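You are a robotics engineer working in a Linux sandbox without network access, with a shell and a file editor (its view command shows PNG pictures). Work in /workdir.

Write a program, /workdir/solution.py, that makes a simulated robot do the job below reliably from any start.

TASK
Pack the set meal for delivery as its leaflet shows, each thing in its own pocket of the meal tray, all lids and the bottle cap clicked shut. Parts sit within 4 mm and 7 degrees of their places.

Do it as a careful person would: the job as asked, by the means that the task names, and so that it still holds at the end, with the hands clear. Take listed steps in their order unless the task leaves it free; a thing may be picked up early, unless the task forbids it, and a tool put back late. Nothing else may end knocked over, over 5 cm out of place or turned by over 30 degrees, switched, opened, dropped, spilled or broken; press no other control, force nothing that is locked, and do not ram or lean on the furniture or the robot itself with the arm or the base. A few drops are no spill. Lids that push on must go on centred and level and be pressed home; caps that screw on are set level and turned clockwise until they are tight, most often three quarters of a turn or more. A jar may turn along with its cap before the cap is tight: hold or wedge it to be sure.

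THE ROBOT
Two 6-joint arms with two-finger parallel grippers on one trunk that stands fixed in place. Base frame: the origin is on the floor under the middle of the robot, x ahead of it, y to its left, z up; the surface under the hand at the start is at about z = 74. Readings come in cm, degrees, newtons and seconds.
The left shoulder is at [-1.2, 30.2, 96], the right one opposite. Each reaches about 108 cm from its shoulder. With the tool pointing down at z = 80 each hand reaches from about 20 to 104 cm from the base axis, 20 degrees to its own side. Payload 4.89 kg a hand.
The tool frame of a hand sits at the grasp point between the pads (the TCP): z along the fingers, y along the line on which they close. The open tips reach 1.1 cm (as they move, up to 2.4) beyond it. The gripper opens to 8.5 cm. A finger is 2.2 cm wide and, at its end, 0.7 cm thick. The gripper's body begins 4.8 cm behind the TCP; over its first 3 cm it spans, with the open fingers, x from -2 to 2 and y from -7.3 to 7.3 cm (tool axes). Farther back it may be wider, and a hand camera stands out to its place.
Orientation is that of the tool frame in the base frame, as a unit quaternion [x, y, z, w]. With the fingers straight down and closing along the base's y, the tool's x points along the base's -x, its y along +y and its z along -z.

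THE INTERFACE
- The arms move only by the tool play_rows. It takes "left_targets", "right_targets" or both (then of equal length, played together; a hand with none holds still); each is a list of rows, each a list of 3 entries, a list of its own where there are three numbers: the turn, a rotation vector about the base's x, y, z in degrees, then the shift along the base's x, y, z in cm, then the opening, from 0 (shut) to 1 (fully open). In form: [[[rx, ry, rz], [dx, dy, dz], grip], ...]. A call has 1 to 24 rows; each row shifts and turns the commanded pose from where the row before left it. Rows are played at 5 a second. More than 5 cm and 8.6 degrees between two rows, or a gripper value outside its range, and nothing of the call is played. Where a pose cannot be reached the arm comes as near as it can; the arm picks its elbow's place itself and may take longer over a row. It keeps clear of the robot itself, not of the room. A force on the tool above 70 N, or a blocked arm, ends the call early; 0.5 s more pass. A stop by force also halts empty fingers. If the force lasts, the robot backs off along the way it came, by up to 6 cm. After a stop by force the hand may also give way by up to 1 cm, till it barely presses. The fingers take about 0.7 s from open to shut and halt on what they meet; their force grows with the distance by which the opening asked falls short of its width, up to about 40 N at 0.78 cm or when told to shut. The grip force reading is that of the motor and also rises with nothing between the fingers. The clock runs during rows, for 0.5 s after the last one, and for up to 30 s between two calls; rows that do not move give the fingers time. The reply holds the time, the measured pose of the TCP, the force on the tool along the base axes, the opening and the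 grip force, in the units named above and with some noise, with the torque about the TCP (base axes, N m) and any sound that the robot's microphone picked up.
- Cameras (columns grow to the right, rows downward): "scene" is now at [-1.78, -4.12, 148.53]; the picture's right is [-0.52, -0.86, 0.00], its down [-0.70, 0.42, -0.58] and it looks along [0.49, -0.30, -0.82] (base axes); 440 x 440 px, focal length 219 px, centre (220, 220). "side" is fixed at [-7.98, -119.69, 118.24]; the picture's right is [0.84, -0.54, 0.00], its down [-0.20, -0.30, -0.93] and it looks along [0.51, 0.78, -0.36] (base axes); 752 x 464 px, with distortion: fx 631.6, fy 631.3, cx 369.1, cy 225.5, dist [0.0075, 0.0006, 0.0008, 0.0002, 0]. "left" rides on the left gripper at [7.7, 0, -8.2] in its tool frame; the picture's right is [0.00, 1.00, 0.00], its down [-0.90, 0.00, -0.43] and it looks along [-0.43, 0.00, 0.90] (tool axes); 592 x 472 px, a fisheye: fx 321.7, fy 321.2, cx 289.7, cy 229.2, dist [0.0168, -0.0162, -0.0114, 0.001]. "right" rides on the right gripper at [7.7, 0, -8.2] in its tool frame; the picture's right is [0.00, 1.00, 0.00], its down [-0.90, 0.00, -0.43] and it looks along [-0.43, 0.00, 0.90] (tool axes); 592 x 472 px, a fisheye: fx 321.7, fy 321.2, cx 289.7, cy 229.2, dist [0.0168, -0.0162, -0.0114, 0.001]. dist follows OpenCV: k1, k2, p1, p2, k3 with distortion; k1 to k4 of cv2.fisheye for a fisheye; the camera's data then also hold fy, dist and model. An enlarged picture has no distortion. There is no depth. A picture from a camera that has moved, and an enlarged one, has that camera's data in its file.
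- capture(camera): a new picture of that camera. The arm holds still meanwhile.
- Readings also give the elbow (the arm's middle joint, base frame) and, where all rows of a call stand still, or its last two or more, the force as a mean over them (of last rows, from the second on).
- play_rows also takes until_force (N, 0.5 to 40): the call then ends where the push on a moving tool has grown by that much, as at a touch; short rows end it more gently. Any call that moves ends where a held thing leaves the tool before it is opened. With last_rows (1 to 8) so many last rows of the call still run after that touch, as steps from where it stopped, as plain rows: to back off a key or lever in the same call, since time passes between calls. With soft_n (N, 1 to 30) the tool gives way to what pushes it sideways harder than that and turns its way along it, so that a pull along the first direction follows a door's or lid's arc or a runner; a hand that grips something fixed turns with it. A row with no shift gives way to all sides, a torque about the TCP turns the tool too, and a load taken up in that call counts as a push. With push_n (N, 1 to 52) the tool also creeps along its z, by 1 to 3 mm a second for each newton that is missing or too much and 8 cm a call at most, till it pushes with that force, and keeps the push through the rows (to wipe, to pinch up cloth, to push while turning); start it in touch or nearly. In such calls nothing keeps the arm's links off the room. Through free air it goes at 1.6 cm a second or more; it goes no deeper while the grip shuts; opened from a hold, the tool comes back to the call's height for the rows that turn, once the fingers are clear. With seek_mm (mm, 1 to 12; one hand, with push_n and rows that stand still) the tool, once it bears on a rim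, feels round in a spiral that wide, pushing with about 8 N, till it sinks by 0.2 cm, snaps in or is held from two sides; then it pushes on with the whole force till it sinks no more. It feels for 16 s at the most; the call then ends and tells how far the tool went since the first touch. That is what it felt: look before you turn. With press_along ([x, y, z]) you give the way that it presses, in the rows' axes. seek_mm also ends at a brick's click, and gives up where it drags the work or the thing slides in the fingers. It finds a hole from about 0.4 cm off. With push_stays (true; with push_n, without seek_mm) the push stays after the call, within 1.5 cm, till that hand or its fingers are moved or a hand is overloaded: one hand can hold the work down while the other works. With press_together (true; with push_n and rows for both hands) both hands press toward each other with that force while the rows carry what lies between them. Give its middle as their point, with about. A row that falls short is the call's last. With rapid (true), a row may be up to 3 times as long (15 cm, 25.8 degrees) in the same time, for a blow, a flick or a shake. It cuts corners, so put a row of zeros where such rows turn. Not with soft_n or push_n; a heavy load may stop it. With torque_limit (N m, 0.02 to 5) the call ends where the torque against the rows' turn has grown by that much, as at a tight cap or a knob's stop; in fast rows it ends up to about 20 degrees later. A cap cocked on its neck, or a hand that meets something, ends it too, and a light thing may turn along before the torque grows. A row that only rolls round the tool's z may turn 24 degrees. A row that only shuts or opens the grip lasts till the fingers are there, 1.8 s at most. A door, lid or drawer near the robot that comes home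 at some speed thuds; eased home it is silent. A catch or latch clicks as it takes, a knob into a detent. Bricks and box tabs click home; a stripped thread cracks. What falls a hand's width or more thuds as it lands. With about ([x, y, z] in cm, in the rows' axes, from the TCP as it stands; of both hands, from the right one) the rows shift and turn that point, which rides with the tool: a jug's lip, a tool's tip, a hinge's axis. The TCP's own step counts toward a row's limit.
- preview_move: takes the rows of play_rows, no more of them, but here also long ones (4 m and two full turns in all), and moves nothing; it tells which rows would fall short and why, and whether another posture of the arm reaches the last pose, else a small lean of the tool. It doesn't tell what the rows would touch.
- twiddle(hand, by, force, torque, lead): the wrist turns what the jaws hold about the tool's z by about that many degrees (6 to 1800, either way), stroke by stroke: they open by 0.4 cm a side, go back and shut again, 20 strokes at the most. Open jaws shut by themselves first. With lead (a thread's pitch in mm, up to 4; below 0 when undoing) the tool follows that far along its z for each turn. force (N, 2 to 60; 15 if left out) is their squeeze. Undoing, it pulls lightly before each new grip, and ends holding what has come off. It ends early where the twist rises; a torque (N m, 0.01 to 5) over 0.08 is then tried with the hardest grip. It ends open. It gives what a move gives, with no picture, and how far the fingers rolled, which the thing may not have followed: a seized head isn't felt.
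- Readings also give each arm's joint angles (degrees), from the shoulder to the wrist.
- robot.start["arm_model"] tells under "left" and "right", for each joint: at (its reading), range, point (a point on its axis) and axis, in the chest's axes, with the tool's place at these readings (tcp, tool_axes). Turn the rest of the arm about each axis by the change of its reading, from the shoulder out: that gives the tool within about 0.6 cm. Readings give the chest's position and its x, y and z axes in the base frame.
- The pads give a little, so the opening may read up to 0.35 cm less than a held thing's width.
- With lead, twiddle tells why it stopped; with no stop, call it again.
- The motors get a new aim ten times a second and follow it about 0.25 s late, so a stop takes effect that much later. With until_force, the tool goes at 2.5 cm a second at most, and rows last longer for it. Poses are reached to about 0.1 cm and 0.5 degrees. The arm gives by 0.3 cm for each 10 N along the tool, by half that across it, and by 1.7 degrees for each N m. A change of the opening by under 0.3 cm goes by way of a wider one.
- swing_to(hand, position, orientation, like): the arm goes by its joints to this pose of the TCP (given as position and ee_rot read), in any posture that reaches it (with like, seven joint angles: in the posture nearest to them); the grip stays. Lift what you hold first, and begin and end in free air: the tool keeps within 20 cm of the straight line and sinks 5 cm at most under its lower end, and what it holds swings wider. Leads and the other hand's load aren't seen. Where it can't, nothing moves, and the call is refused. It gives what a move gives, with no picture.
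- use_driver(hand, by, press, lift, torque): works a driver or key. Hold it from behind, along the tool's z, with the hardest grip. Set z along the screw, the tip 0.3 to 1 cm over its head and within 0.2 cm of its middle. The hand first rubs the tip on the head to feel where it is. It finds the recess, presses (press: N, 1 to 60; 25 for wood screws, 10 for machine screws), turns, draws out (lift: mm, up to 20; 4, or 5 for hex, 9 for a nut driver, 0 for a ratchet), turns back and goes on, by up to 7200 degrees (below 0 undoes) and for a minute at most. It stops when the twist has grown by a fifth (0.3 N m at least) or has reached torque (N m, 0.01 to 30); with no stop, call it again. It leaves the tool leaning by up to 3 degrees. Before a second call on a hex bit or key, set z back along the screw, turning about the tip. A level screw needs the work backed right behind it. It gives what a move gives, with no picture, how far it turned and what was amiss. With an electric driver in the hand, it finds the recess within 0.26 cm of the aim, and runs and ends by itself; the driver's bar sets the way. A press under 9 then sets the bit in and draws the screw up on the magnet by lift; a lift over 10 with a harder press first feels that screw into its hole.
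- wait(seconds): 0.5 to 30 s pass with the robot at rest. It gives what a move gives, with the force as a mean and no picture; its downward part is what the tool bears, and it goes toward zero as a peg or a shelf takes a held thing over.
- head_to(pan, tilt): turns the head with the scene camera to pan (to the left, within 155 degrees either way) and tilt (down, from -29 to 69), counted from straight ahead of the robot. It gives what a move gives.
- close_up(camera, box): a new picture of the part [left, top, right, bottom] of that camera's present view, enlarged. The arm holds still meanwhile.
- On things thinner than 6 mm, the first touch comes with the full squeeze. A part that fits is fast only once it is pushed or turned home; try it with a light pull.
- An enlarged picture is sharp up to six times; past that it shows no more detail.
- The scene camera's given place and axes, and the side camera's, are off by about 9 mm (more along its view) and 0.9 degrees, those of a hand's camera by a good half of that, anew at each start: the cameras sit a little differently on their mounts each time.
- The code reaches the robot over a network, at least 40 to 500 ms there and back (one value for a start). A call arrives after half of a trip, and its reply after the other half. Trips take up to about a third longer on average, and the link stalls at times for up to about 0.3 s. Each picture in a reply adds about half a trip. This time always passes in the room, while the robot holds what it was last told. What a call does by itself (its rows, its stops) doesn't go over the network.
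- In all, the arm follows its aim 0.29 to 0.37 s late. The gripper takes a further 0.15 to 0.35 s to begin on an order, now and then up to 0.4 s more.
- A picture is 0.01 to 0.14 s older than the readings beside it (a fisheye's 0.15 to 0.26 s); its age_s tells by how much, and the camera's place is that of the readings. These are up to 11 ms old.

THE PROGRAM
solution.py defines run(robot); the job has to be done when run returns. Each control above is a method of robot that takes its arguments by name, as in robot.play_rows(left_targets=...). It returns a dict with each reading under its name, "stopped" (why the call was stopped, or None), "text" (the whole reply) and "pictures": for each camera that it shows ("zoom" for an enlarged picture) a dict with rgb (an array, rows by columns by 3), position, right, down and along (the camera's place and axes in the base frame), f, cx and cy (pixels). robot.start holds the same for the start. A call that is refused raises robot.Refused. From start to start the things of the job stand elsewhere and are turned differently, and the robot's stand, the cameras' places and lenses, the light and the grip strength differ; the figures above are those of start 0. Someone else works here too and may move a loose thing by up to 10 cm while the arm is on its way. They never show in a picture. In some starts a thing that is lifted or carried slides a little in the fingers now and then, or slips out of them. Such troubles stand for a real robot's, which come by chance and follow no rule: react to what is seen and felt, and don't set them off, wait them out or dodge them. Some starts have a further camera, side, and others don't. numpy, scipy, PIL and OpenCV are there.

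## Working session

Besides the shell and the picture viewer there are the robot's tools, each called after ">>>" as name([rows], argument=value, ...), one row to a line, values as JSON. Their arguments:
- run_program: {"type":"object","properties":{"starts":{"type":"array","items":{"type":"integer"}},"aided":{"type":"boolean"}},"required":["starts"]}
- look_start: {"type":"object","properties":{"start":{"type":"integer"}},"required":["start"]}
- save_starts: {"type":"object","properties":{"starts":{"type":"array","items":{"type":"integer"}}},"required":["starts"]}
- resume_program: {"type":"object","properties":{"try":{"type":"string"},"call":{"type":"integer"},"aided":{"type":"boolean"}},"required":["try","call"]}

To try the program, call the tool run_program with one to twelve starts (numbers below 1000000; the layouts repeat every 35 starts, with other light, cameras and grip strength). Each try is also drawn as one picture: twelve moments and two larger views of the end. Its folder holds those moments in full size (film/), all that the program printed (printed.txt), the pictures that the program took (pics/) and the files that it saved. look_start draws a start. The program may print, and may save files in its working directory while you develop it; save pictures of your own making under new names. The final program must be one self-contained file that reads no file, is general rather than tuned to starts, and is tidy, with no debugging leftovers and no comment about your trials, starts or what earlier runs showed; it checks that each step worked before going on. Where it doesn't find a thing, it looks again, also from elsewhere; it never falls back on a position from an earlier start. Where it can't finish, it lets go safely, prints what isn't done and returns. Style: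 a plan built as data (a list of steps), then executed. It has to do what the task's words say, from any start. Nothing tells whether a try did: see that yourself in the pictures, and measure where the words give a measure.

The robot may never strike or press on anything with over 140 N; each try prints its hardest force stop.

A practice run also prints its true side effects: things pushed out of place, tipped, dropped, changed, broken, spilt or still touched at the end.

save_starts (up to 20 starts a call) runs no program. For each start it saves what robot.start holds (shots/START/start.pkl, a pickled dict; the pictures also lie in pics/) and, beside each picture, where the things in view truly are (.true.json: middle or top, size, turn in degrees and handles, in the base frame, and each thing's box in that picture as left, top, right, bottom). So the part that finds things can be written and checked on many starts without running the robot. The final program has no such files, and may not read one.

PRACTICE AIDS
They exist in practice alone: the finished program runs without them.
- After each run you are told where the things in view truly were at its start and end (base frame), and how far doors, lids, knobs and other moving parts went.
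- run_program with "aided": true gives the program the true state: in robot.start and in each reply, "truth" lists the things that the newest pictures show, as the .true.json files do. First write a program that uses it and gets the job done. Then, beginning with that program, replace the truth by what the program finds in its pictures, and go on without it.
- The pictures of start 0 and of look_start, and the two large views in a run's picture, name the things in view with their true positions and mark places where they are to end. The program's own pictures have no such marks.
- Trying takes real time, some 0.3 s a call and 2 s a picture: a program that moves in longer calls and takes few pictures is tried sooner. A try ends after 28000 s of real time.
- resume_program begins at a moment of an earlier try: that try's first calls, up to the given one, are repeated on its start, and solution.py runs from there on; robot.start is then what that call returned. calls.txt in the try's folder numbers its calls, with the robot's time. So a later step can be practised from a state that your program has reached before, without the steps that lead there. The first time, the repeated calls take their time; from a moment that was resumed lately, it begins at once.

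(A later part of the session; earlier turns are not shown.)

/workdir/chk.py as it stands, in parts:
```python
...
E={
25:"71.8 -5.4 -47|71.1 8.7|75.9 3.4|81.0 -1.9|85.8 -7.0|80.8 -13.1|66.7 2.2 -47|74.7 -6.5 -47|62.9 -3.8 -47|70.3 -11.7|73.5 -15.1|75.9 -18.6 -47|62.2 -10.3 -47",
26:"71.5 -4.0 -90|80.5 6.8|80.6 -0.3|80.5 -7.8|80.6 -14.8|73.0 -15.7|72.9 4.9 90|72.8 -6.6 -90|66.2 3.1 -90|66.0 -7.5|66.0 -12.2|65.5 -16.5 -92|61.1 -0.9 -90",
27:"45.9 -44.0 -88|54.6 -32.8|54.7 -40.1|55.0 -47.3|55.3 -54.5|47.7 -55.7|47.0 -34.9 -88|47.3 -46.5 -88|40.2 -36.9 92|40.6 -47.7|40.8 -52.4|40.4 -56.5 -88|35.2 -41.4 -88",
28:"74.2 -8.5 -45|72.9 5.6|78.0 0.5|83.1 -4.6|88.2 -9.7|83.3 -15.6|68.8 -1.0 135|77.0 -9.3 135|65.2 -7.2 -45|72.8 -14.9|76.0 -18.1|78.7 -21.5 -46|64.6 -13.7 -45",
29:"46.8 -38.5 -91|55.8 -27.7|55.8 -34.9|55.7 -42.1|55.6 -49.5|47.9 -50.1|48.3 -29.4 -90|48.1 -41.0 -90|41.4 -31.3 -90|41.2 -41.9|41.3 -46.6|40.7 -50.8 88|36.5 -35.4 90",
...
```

View /workdir/leaflet_top.png

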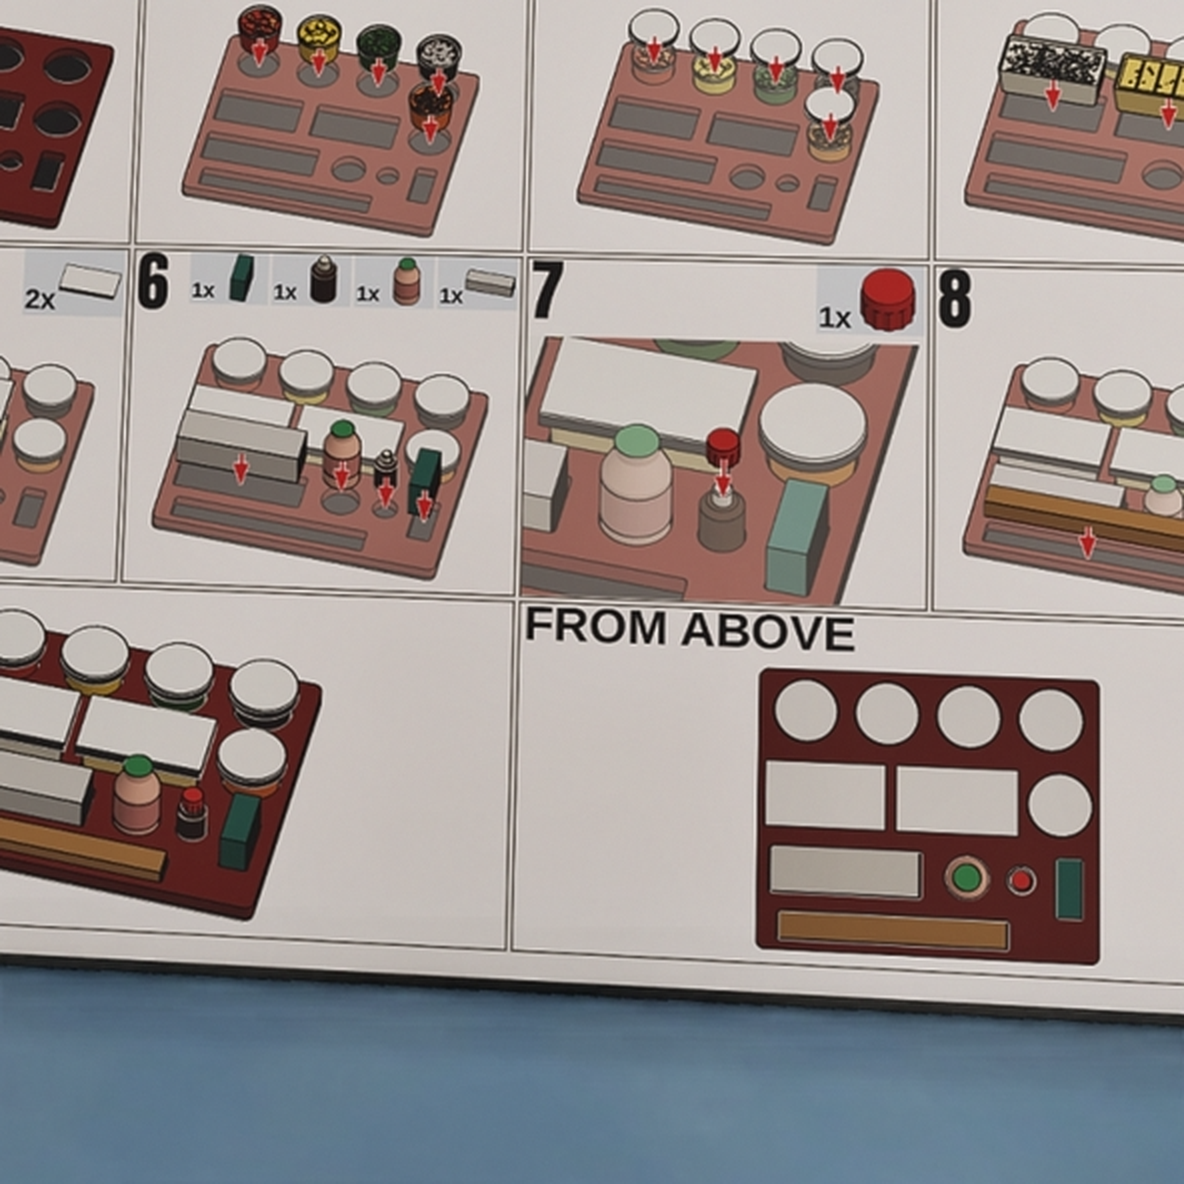

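>>> run_program(starts=[30,31,32,33,34])

```text
start 30: the program ran to its end; ended at 696 s after 352 calls; force stops 0; side effects: none; picture: runs/033_start30/film.png
truly, at the start (base frame, cm): meal tray middle [47.5, -39.4, 74.8], turned -92.0 degrees; kimchi cup middle [40.6, -5.8, 75.9], turned -84.0 degrees; pickled radish cup middle [26.2, -25.2, 75.9], turned 136.0 degrees; spinach cup middle [50.3, -9.0, 75.9], turned -106.0 degrees; braised bean cup middle [45.6, -17.3, 75.9], turned 110.0 degrees; carrot salad cup middle [32.8, -17.0, 75.9], turned -86.0 degrees; rice tub middle [51.0, -62.3, 75.9], turned -93.0 degrees; rolled omelette tub middle [42.1, -78.1, 75.9], turned -86.0 degrees; foil rice roll middle [32.8, -63.7, 75.9], turned -93.0 degrees; yoghurt drink middle [59.7, -19.6, 77.7], turned -94.0 degrees; soy sauce bottle middle [34.6, -8.6, 76.5], turned 72.0 degrees; seaweed packet middle [29.6, -76.8, 76.2], turned 122.0 degrees; cutlery box middle [64.9, -72.6, 75.1], turned -96.0 degrees; round lid middle [74.3, -8.3, 74.5], turned 53.0 degrees; round lid middle [63.2, -9.5, 74.5], turned 157.0 degrees; round lid middle [73.4, 2.0, 74.5], turned 136.0 degrees
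truly, at the end (base frame, cm): meal tray middle [47.5, -39.4, 74.8], turned -93.0 degrees; kimchi cup middle [56.8, -29.0, 76.3], turned -117.0 degrees; pickled radish cup middle [56.6, -36.2, 76.3], turned 93.0 degrees; spinach cup middle [56.3, -43.4, 76.3], turned -139.0 degrees; braised bean cup middle [55.9, -50.7, 76.3], turned 68.0 degrees; carrot salad cup middle [48.3, -51.0, 76.3], turned -138.0 degrees; rice tub middle [49.3, -30.4, 76.3], turned -92.0 degrees; rolled omelette tub middle [48.6, -42.1, 76.3], turned -92.0 degrees; foil rice roll middle [42.4, -31.9, 76.3], turned -93.0 degrees; yoghurt drink middle [41.9, -42.7, 78.1], turned -126.0 degrees; soy sauce bottle middle [41.6, -47.3, 76.9], turned -22.0 degrees; seaweed packet middle [40.9, -51.5, 76.6], turned -94.0 degrees; cutlery box middle [37.1, -35.9, 75.5], turned -93.0 degrees; round lid middle [48.3, -51.0, 77.9], turned -131.0 degrees; round lid middle [56.6, -36.2, 77.9], turned 125.0 degrees; round lid middle [55.9, -50.7, 77.9], turned 63.0 degrees
The meal is packed.

start 31: the program ran to its end; ended at 1203 s after 530 calls; force stops 0; side effects: none; picture: runs/033_start31/film.png
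truly, at the start (base frame, cm): meal tray middle [67.7, 13.1, 74.8], turned -43.0 degrees; kimchi cup middle [53.2, 28.5, 75.9], turned -52.0 degrees; pickled radish cup middle [46.2, 9.2, 75.9], turned 55.0 degrees; spinach cup middle [47.7, 23.0, 75.9], turned -62.0 degrees; braised bean cup middle [39.1, 16.6, 75.9], turned -131.0 degrees; carrot salad cup middle [34.3, 23.6, 75.9], turned 67.0 degrees; rice tub middle [86.7, -0.8, 75.9], turned -44.0 degrees; rolled omelette tub middle [87.0, -18.3, 75.9], turned -61.0 degrees; foil rice roll middle [57.5, -1.5, 75.9], turned -37.0 degrees; yoghurt drink middle [74.0, 46.7, 77.7], turned -128.0 degrees; soy sauce bottle middle [30.4, 31.3, 76.5], turned -1.0 degrees; seaweed packet middle [84.2, -28.4, 76.2], turned -42.0 degrees; cutlery box middle [99.1, -3.6, 75.1], turned 142.0 degrees; round lid middle [62.7, 45.9, 74.5], turned -64.0 degrees; round lid middle [60.2, 34.8, 74.5], turned -52.0 degrees; round lid middle [49.6, 48.8, 74.5], turned -35.0 degrees
truly, at the end (base frame, cm): meal tray middle [67.8, 13.0, 74.8], turned -43.0 degrees; kimchi cup middle [65.9, 26.9, 76.3], turned -55.0 degrees; pickled radish cup middle [71.4, 22.0, 76.3], turned 73.0 degrees; spinach cup middle [76.7, 17.1, 76.3], turned -65.0 degrees; braised bean cup middle [81.8, 12.2, 76.3], turned -124.0 degrees; carrot salad cup middle [77.3, 5.9, 76.3], turned 63.0 degrees; rice tub middle [62.1, 20.1, 76.3], turned -43.0 degrees; rolled omelette tub middle [70.6, 12.3, 76.3], turned -43.0 degrees; foil rice roll middle [58.9, 14.1, 76.3], turned -43.0 degrees; yoghurt drink middle [66.7, 6.7, 78.1], turned -161.0 degrees; soy sauce bottle middle [70.0, 3.5, 76.9], turned -84.0 degrees; seaweed packet middle [72.6,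 0.1, 76.6], turned -45.0 degrees; cutlery box middle [58.4, 7.6, 75.5], turned -43.0 degrees; round lid middle [81.8, 12.2, 77.9], turned -97.0 degrees; round lid middle [76.7, 17.1, 77.9], turned -71.0 degrees; round lid middle [71.4, 22.0, 77.9], turned -67.0 degrees
cup lid onto carrot: the cup lid slipped out of the fingers
tub lid onto omelette: the tub lid may not be in its place
yoghurt into its pocket: the yoghurt was not gripped
The meal is packed.

start 32: the program ran to its end; ended at 1030 s after 451 calls; force stops 0; side effects: none; picture: runs/033_start32/film.png
truly, at the start (base frame, cm): meal tray middle [68.0, -8.2, 74.8], turned -45.0 degrees; kimchi cup middle [43.4, 8.3, 75.9], turned -52.0 degrees; pickled radish cup middle [42.0, -2.4, 75.9], turned -98.0 degrees; spinach cup middle [46.9, 15.9, 75.9], turned -39.0 degrees; braised bean cup middle [49.2, 2.5, 75.9], turned -44.0 degrees; carrot salad cup middle [34.6, 5.2, 75.9], turned -134.0 degrees; rice tub middle [86.2, -22.6, 75.9], turned -45.0 degrees; rolled omelette tub middle [90.0, -40.5, 75.9], turned -43.0 degrees; foil rice roll middle [74.5, -34.8, 75.9], turned -55.0 degrees; yoghurt drink middle [64.2, 27.1, 77.7], turned 125.0 degrees; soy sauce bottle middle [46.3, 27.6, 76.5], turned -99.0 degrees; seaweed packet middle [85.7, -51.7, 76.2], turned 140.0 degrees; cutlery box middle [103.4, -24.1, 75.1], turned 165.0 degrees; round lid middle [55.9, 8.6, 74.5], turned -46.0 degrees; round lid middle [61.9, 14.2, 74.5], turned -30.0 degrees; round lid middle [55.4, 24.7, 74.5], turned -35.0 degrees
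truly, at the end (base frame, cm): meal tray middle [68.2, -8.1, 74.8], turned -45.0 degrees; kimchi cup middle [67.0, 5.9, 76.3], turned -46.0 degrees; pickled radish cup middle [72.1, 0.8, 76.3], turned -103.0 degrees; spinach cup middle [77.2, -4.1, 76.3], turned -64.0 degrees; braised bean cup middle [82.3, -9.2, 76.3], turned -59.0 degrees; carrot salad cup middle [77.5, -15.2, 76.3], turned -158.0 degrees; rice tub middle [62.9, -0.7, 76.3], turned -45.0 degrees; rolled omelette tub middle [70.9, -8.9, 76.3], turned -45.0 degrees; foil rice roll middle [59.3, -6.7, 76.3], turned -45.0 degrees; yoghurt drink middle [66.8, -14.4, 78.1], turned 120.0 degrees; soy sauce bottle middle [70.2, -17.6, 76.9], turned -135.0 degrees; seaweed packet middle [72.8, -21.0, 76.6], turned 134.0 degrees; cutlery box middle [58.7, -13.2, 75.5], turned -45.0 degrees; round lid middle [77.2, -4.1, 77.9], turned -70.0 degrees; round lid middle [82.3, -9.2, 77.9], turned -16.0 degrees; round lid middle [72.1, 0.8, 77.9], turned -50.0 degrees
cup lid onto radish: the cup lid was not standing where it had been
tub lid onto omelette: it would not go home, and is gripped anew
soy into its pocket: the soy was not standing where it had been
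The meal is packed.

start 33: the program ran to its end; ended at 770 s after 447 calls; force stops 0; side effects: none; picture: runs/033_start33/film.png
truly, at the start (base frame, cm): meal tray middle [53.6, -55.9, 74.8], turned 0.0 degrees; kimchi cup middle [43.9, -25.6, 75.9], turned -94.0 degrees; pickled radish cup middle [34.2, -34.4, 75.9], turned 9.0 degrees; spinach cup middle [76.7, -25.3, 75.9], turned 164.0 degrees; braised bean cup middle [44.7, -34.1, 75.9], turned 4.0 degrees; carrot salad cup middle [35.6, -20.1, 75.9], turned -118.0 degrees; rice tub middle [54.8, -79.8, 75.9], turned -76.0 degrees; rolled omelette tub middle [47.8, -93.4, 75.9], turned -71.0 degrees; foil rice roll middle [38.7, -84.0, 75.9], turned -94.0 degrees; yoghurt drink middle [62.1, -11.9, 77.7], turned -92.0 degrees; soy sauce bottle middle [66.7, -34.3, 76.5], turned -20.0 degrees; seaweed packet middle [34.9, -96.1, 76.2], turned -88.0 degrees; cutlery box middle [77.2, -83.4, 75.1], turned -146.0 degrees; round lid middle [72.4, -17.0, 74.5], turned -164.0 degrees; round lid middle [54.5, -24.0, 74.5], turned -19.0 degrees; round lid middle [58.3, -33.6, 74.5], turned -112.0 degrees
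truly, at the end (base frame, cm): meal tray middle [53.6, -55.9, 74.8], turned 0.0 degrees; kimchi cup middle [42.8, -46.8, 76.3], turned -124.0 degrees; pickled radish cup middle [49.8, -47.0, 76.3], turned -1.0 degrees; spinach cup middle [57.2, -46.9, 76.3], turned 113.0 degrees; braised bean cup middle [64.4, -47.0, 76.3], turned -6.0 degrees; carrot salad cup middle [65.1, -54.5, 76.3], turned -158.0 degrees; rice tub middle [44.5, -54.7, 76.3], turned 0.0 degrees; rolled omelette tub middle [56.3, -54.5, 76.3], turned 0.0 degrees; foil rice roll middle [46.3, -61.3, 76.3], turned 0.0 degrees; yoghurt drink middle [57.1, -61.2, 78.1], turned -152.0 degrees; soy sauce bottle middle [61.8, -61.3, 76.9], turned -40.0 degrees; seaweed packet middle [66.0, -62.0, 76.6], turned -179.0 degrees; cutlery box middle [50.6, -66.3, 75.5], turned -180.0 degrees; round lid middle [65.1, -54.5, 77.9], turned 167.0 degrees; round lid middle [49.8, -47.0, 77.9], turned -50.0 degrees; round lid middle [57.2, -46.9, 77.9], turned -121.0 degrees
tub lid onto rice: it would not go home, and is gripped anew
tub lid onto omelette: it would not go home, and is gripped anew
The meal is packed.

start 34: the program ran to its end; ended at 884 s after 408 calls; force stops 0; side effects: none; picture: runs/033_start34/film.png
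truly, at the start (base frame, cm): meal tray middle [68.9, -0.1, 74.8], turned -43.0 degrees; kimchi cup middle [38.8, 15.4, 75.9], turned -39.0 degrees; pickled radish cup middle [48.0, -5.6, 75.9], turned -65.0 degrees; spinach cup middle [64.9, 36.9, 75.9], turned -69.0 degrees; braised bean cup middle [46.0, 6.8, 75.9], turned 10.0 degrees; carrot salad cup middle [32.4, 7.5, 75.9], turned -97.0 degrees; rice tub middle [87.9, -15.5, 75.9], turned -58.0 degrees; rolled omelette tub middle [88.7, -31.1, 75.9], turned -62.0 degrees; foil rice roll middle [75.7, -31.4, 75.9], turned -46.0 degrees; yoghurt drink middle [52.0, 40.0, 77.7], turned -70.0 degrees; soy sauce bottle middle [28.5, 15.1, 76.5], turned 153.0 degrees; seaweed packet middle [67.6, -22.5, 76.2], turned 23.0 degrees; cutlery box middle [98.0, -11.0, 75.1], turned -45.0 degrees; round lid middle [55.5, 16.2, 74.5], turned -48.0 degrees; round lid middle [54.4, 25.7, 74.5], turned 47.0 degrees; round lid middle [46.4, 22.5, 74.5], turned -46.0 degrees
truly, at the end (base frame, cm): meal tray middle [69.0, -0.2, 74.8], turned -43.0 degrees; kimchi cup middle [67.3, 13.6, 76.3], turned -31.0 degrees; pickled radish cup middle [72.5, 8.8, 76.3], turned -68.0 degrees; spinach cup middle [77.8, 3.9, 76.3], turned -102.0 degrees; braised bean cup middle [83.1, -1.0, 76.3], turned -13.0 degrees; carrot salad cup middle [78.5, -7.1, 76.3], turned -84.0 degrees; rice tub middle [63.3, 6.9, 76.3], turned -43.0 degrees; rolled omelette tub middle [71.8, -1.0, 76.3], turned -43.0 degrees; foil rice roll middle [60.1, 0.7, 76.3], turned -43.0 degrees; yoghurt drink middle [67.8, -6.5, 78.1], turned -108.0 degrees; soy sauce bottle middle [71.3, -9.6, 76.9], turned 150.0 degrees; seaweed packet middle [73.9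, -13.0, 76.6], turned 137.0 degrees; cutlery box middle [59.2, -5.3, 76.2], turned -42.0 degrees; round lid middle [78.5, -7.1, 77.9], turned -61.0 degrees; round lid middle [83.1, -1.0, 77.9], turned 24.0 degrees; round lid middle [77.8, 3.9, 77.9], turned -59.0 degrees
yoghurt into its pocket: the yoghurt was not standing where it had been
cutlery into its pocket: the cutlery slipped out of the fingers
The meal is packed.
```

```bash
cd /workdir && cat > chk_more.py <<'EOF'
E.update({
30:"47.5 -39.4 -93|56.8 -29.0|56.6 -36.2|56.3 -43.4|55.9 -50.7|48.3 -51.0|49.3 -30.4 -92|48.6 -42.1 -92|42.4 -31.9 -93|41.9 -42.7|41.6 -47.3|40.9 -51.5 -94|37.1 -35.9 -93",
31:"67.8 13.0 -43|65.9 26.9|71.4 22.0|76.7 17.1|81.8 12.2|77.3 5.9|62.1 20.1 -43|70.6 12.3 -43|58.9 14.1 -43|66.7 6.7|70.0 3.5|72.6 0.1 -45|58.4 7.6 -43",
32:"68.2 -8.1 -45|67.0 5.9|72.1 0.8|77.2 -4.1|82.3 -9.2|77.5 -15.2|62.9 -0.7 -45|70.9 -8.9 -45|59.3 -6.7 -45|66.8 -14.4|70.2 -17.6|72.8 -21.0 134|58.7 -13.2 -45",
33:"53.6 -55.9 0|42.8 -46.8|49.8 -47.0|57.2 -46.9|64.4 -47.0|65.1 -54.5|44.5 -54.7 0|56.3 -54.5 0|46.3 -61.3 0|57.1 -61.2|61.8 -61.3|66.0 -62.0 -179|50.6 -66.3 -180",
34:"69.0 -0.2 -43|67.3 13.6|72.5 8.8|77.8 3.9|83.1 -1.0|78.5 -7.1|63.3 6.9 -43|71.8 -1.0 -43|60.1 0.7 -43|67.8 -6.5|71.3 -9.6|73.9 -13.0 137|59.2 -5.3 -42",
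})
EOF
python chk.py | tail -5; ls runs/033_start34/pics/*.png | tail -16; tail -40 runs/033_start34/calls.txt | tr '\n' ';'; cat un.py; cat mont.py
```

```text
30 worst 2.2 mm (kimchi), worst turn 1 deg
31 worst 2.1 mm (cutlery), worst turn 2 deg
32 worst 2.5 mm (spinach), worst turn 1 deg
33 worst 2.1 mm (radish), worst turn 1 deg
34 worst 6.9 mm (cutlery), worst turn 1 deg
runs/033_start34/pics/380_right.png
runs/033_start34/pics/383_right.png
runs/033_start34/pics/390_right.png
runs/033_start34/pics/396_right.png
runs/033_start34/pics/399_right.png
runs/033_start34/pics/409_right.png
runs/033_start34/pics/411_right.png
runs/033_start34/pics/413_right.png
runs/033_start34/pics/415_right.png
runs/033_start34/pics/417_right.png
runs/033_start34/pics/420_right.png
runs/033_start34/pics/427_right.png
runs/033_start34/pics/430_right.png
runs/033_start34/pics/437_right.png
runs/033_start34/pics/444_right.png
runs/033_start34/pics/455_right.png
369 801.9 s play_rows;370 802.2 s capture;371 815.5 s play_rows;372 815.7 s capture;373 817.1 s play_rows;374 820.6 s play_rows;375 821.6 s play_rows;376 823.2 s play_rows;377 829.0 s play_rows;378 833.2 s play_rows;379 833.4 s capture;380 839.5 s play_rows;381 841.6 s play_rows;382 841.8 s capture;383 843.9 s play_rows;384 844.9 s play_rows;385 846.8 s play_rows;386 848.0 s play_rows;387 851.1 s play_rows;388 851.4 s capture;389 853.4 s play_rows;390 854.5 s play_rows;391 855.5 s play_rows;392 857.2 s play_rows;393 858.4 s play_rows;394 861.4 s play_rows;395 861.6 s capture;396 863.8 s play_rows;397 864.8 s play_rows;398 865.8 s play_rows;399 866.8 s play_rows;400 867.9 s play_rows;401 868.9 s play_rows;402 870.6 s play_rows;403 872.8 s play_rows;404 874.2 s play_rows;405 876.2 s play_rows;406 876.4 s capture;407 882.2 s play_rows;408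 883.9 s play_rows;"""views of an unaided run"""
import json, glob, numpy as np, cv2
from sh import *
np.set_printoptions(precision=2,suppress=True,linewidth=190)
CAM=Pose(np.array([7.7,0,-8.2]),np.array([[0,1,0],[-0.903,0,-0.43],[-0.43,0,0.903]]).T)
def uview(run,n,width=8.5,mount=np.zeros(6),cast=np.zeros(2)):
    f=glob.glob(f'runs/{run}/pics/{n:03d}_[lr]*.json')[0]; pic=json.load(open(f)); hand=f.split('_')[-1][:-5]
    pic['rgb']=cv2.imread(f[:-4]+'png')[...,::-1].copy()
    cam=Pose(np.array(pic['position']),np.stack([pic['right'],pic['down'],pic['along']],1))
    return View({'pictures':{hand:pic}},hand,cam@CAM.inverse(),width,mount,cast)
def calib(run,ns,xy):
    V=[uview(run,n) for n in ns]
    tray=spot_tray(V[:1],np.array(xy),8,75.6)[0]
    tray,mount,share,_=fit_tray(V,tray,mount=np.zeros(6),spans=(1.2,0.8,0.5,0.25,0.15,0.15))
    return tray,mount,colour_cast(V)
import sys,cv2,numpy as np
def mont(files,out,cols=3,scale=1.0,labels=True):
    ims=[]
    for f in files:
        im=cv2.imread(f) if isinstance(f,str) else f
        if im is None: continue
        if scale!=1: im=cv2.resize(im,None,fx=scale,fy=scale,interpolation=cv2.INTER_AREA if scale<1 else cv2.INTER_CUBIC)
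        im=im.copy()
        if labels and isinstance(f,str): cv2.putText(im,f[-32:],(3,14),0,0.45,(0,255,255),1)
        ims.append(im)
    h=max(i.shape[0] for i in ims);w=max(i.shape[1] for i in ims)
    rows=(len(ims)+cols-1)//cols
    M=np.zeros((rows*h,cols*w,3),np.uint8)
    for k,i in enumerate(ims):
        M[k//cols*h:k//cols*h+i.shape[0],k%cols*w:k%cols*w+i.shape[1]]=i
    cv2.imwrite(out,M)
if __name__=='__main__':
    mont(sys.argv[4:],sys.argv[1],int(sys.argv[2]),float(sys.argv[3]))
```

```bash
cd /workdir && python mont.py m34.png 3 1 $(ls runs/033_start34/pics/*.png | tail -9)
```

```text
(no output)
```

View /workdir/m34.png

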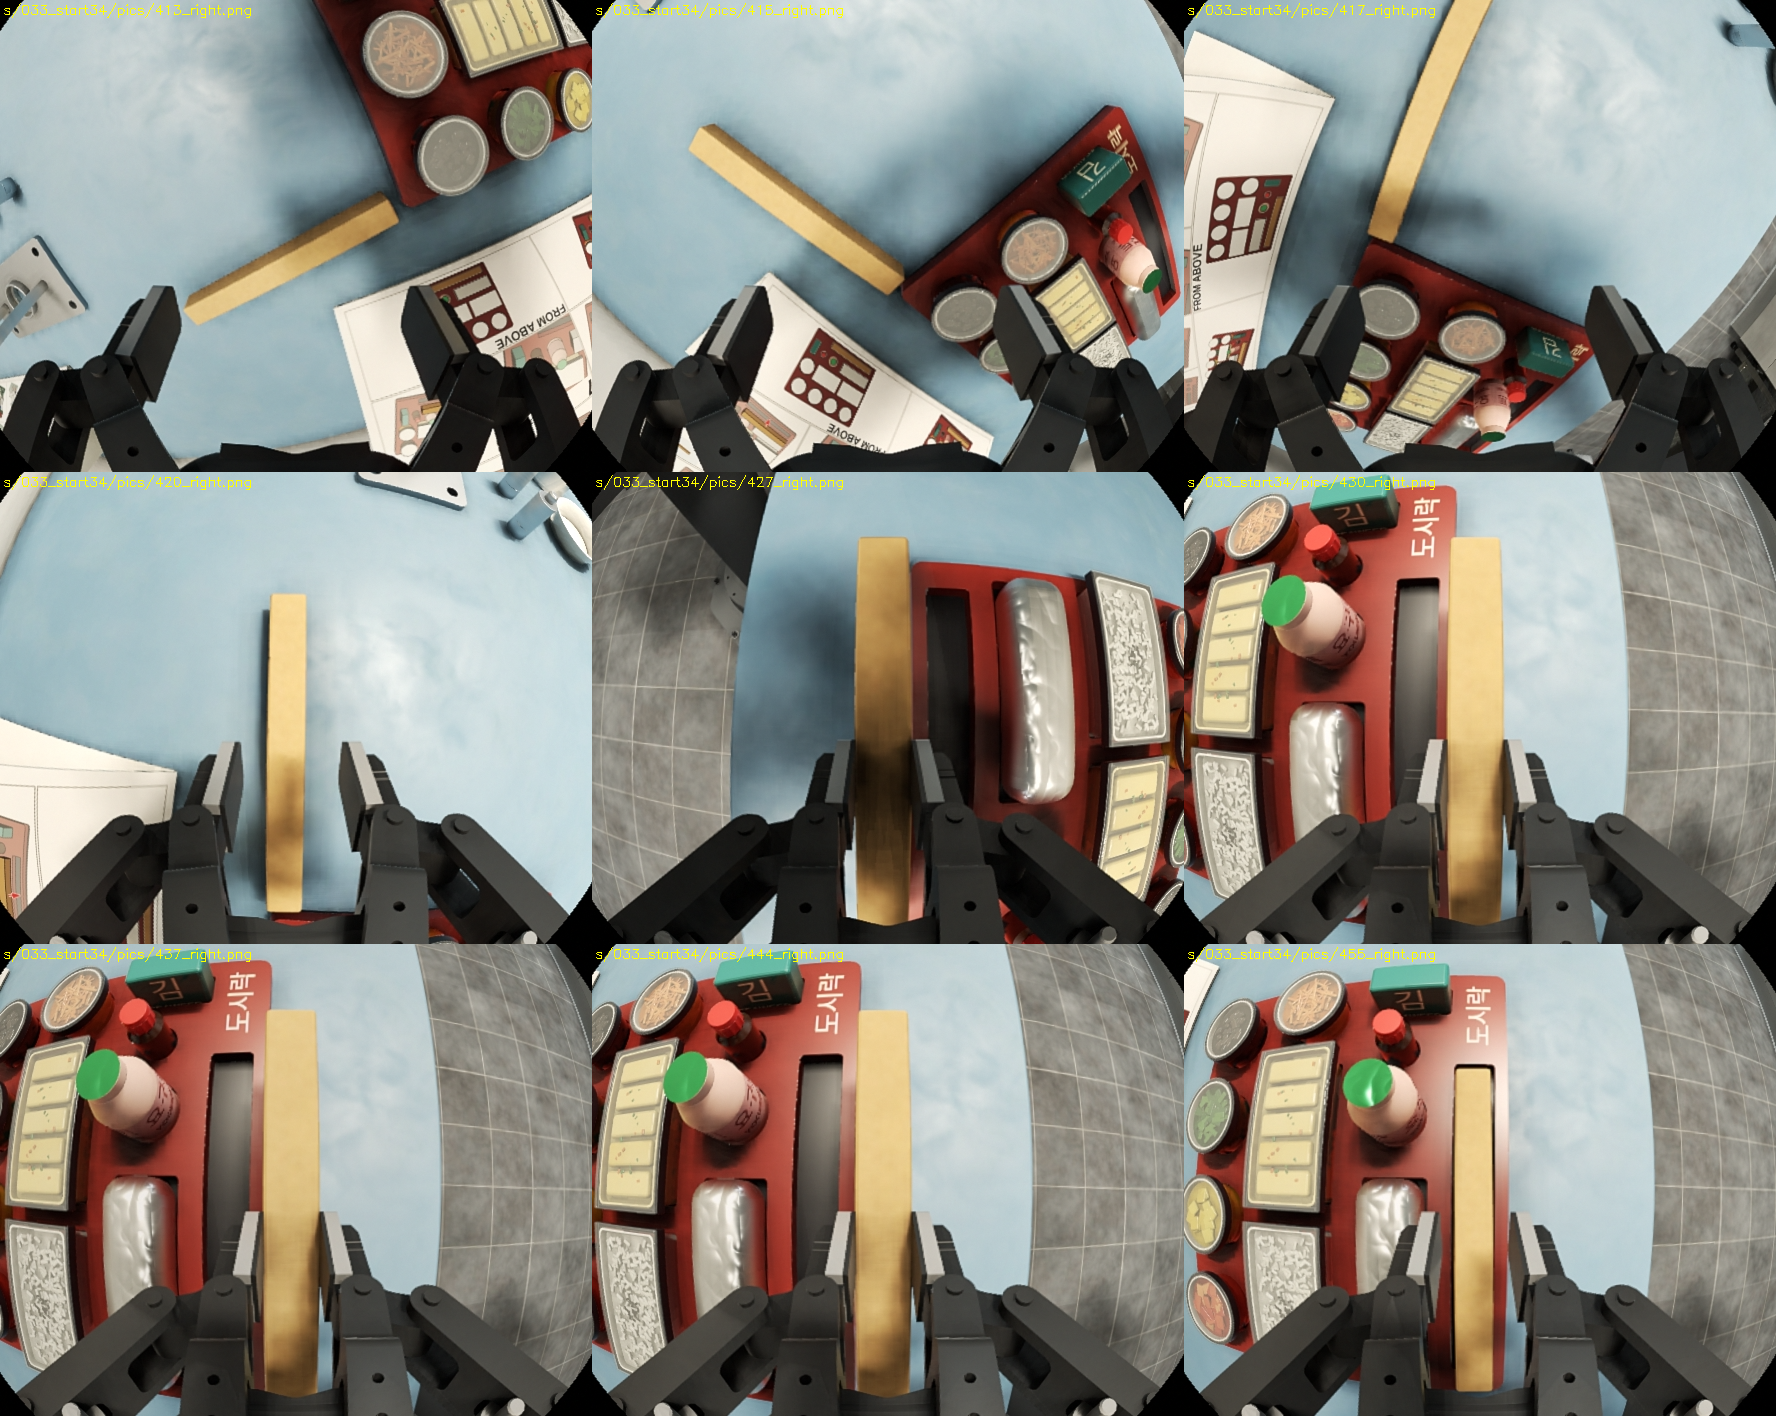

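```bash
cd /workdir && python mont.py m3x.png 3 1 $(for s in 31 32 33; do ls runs/033_start$s/pics/*.png | tail -2; ls runs/033_start$s/pics/*.png | tail -4 | head -1; done)
```

```text
(no output)
```

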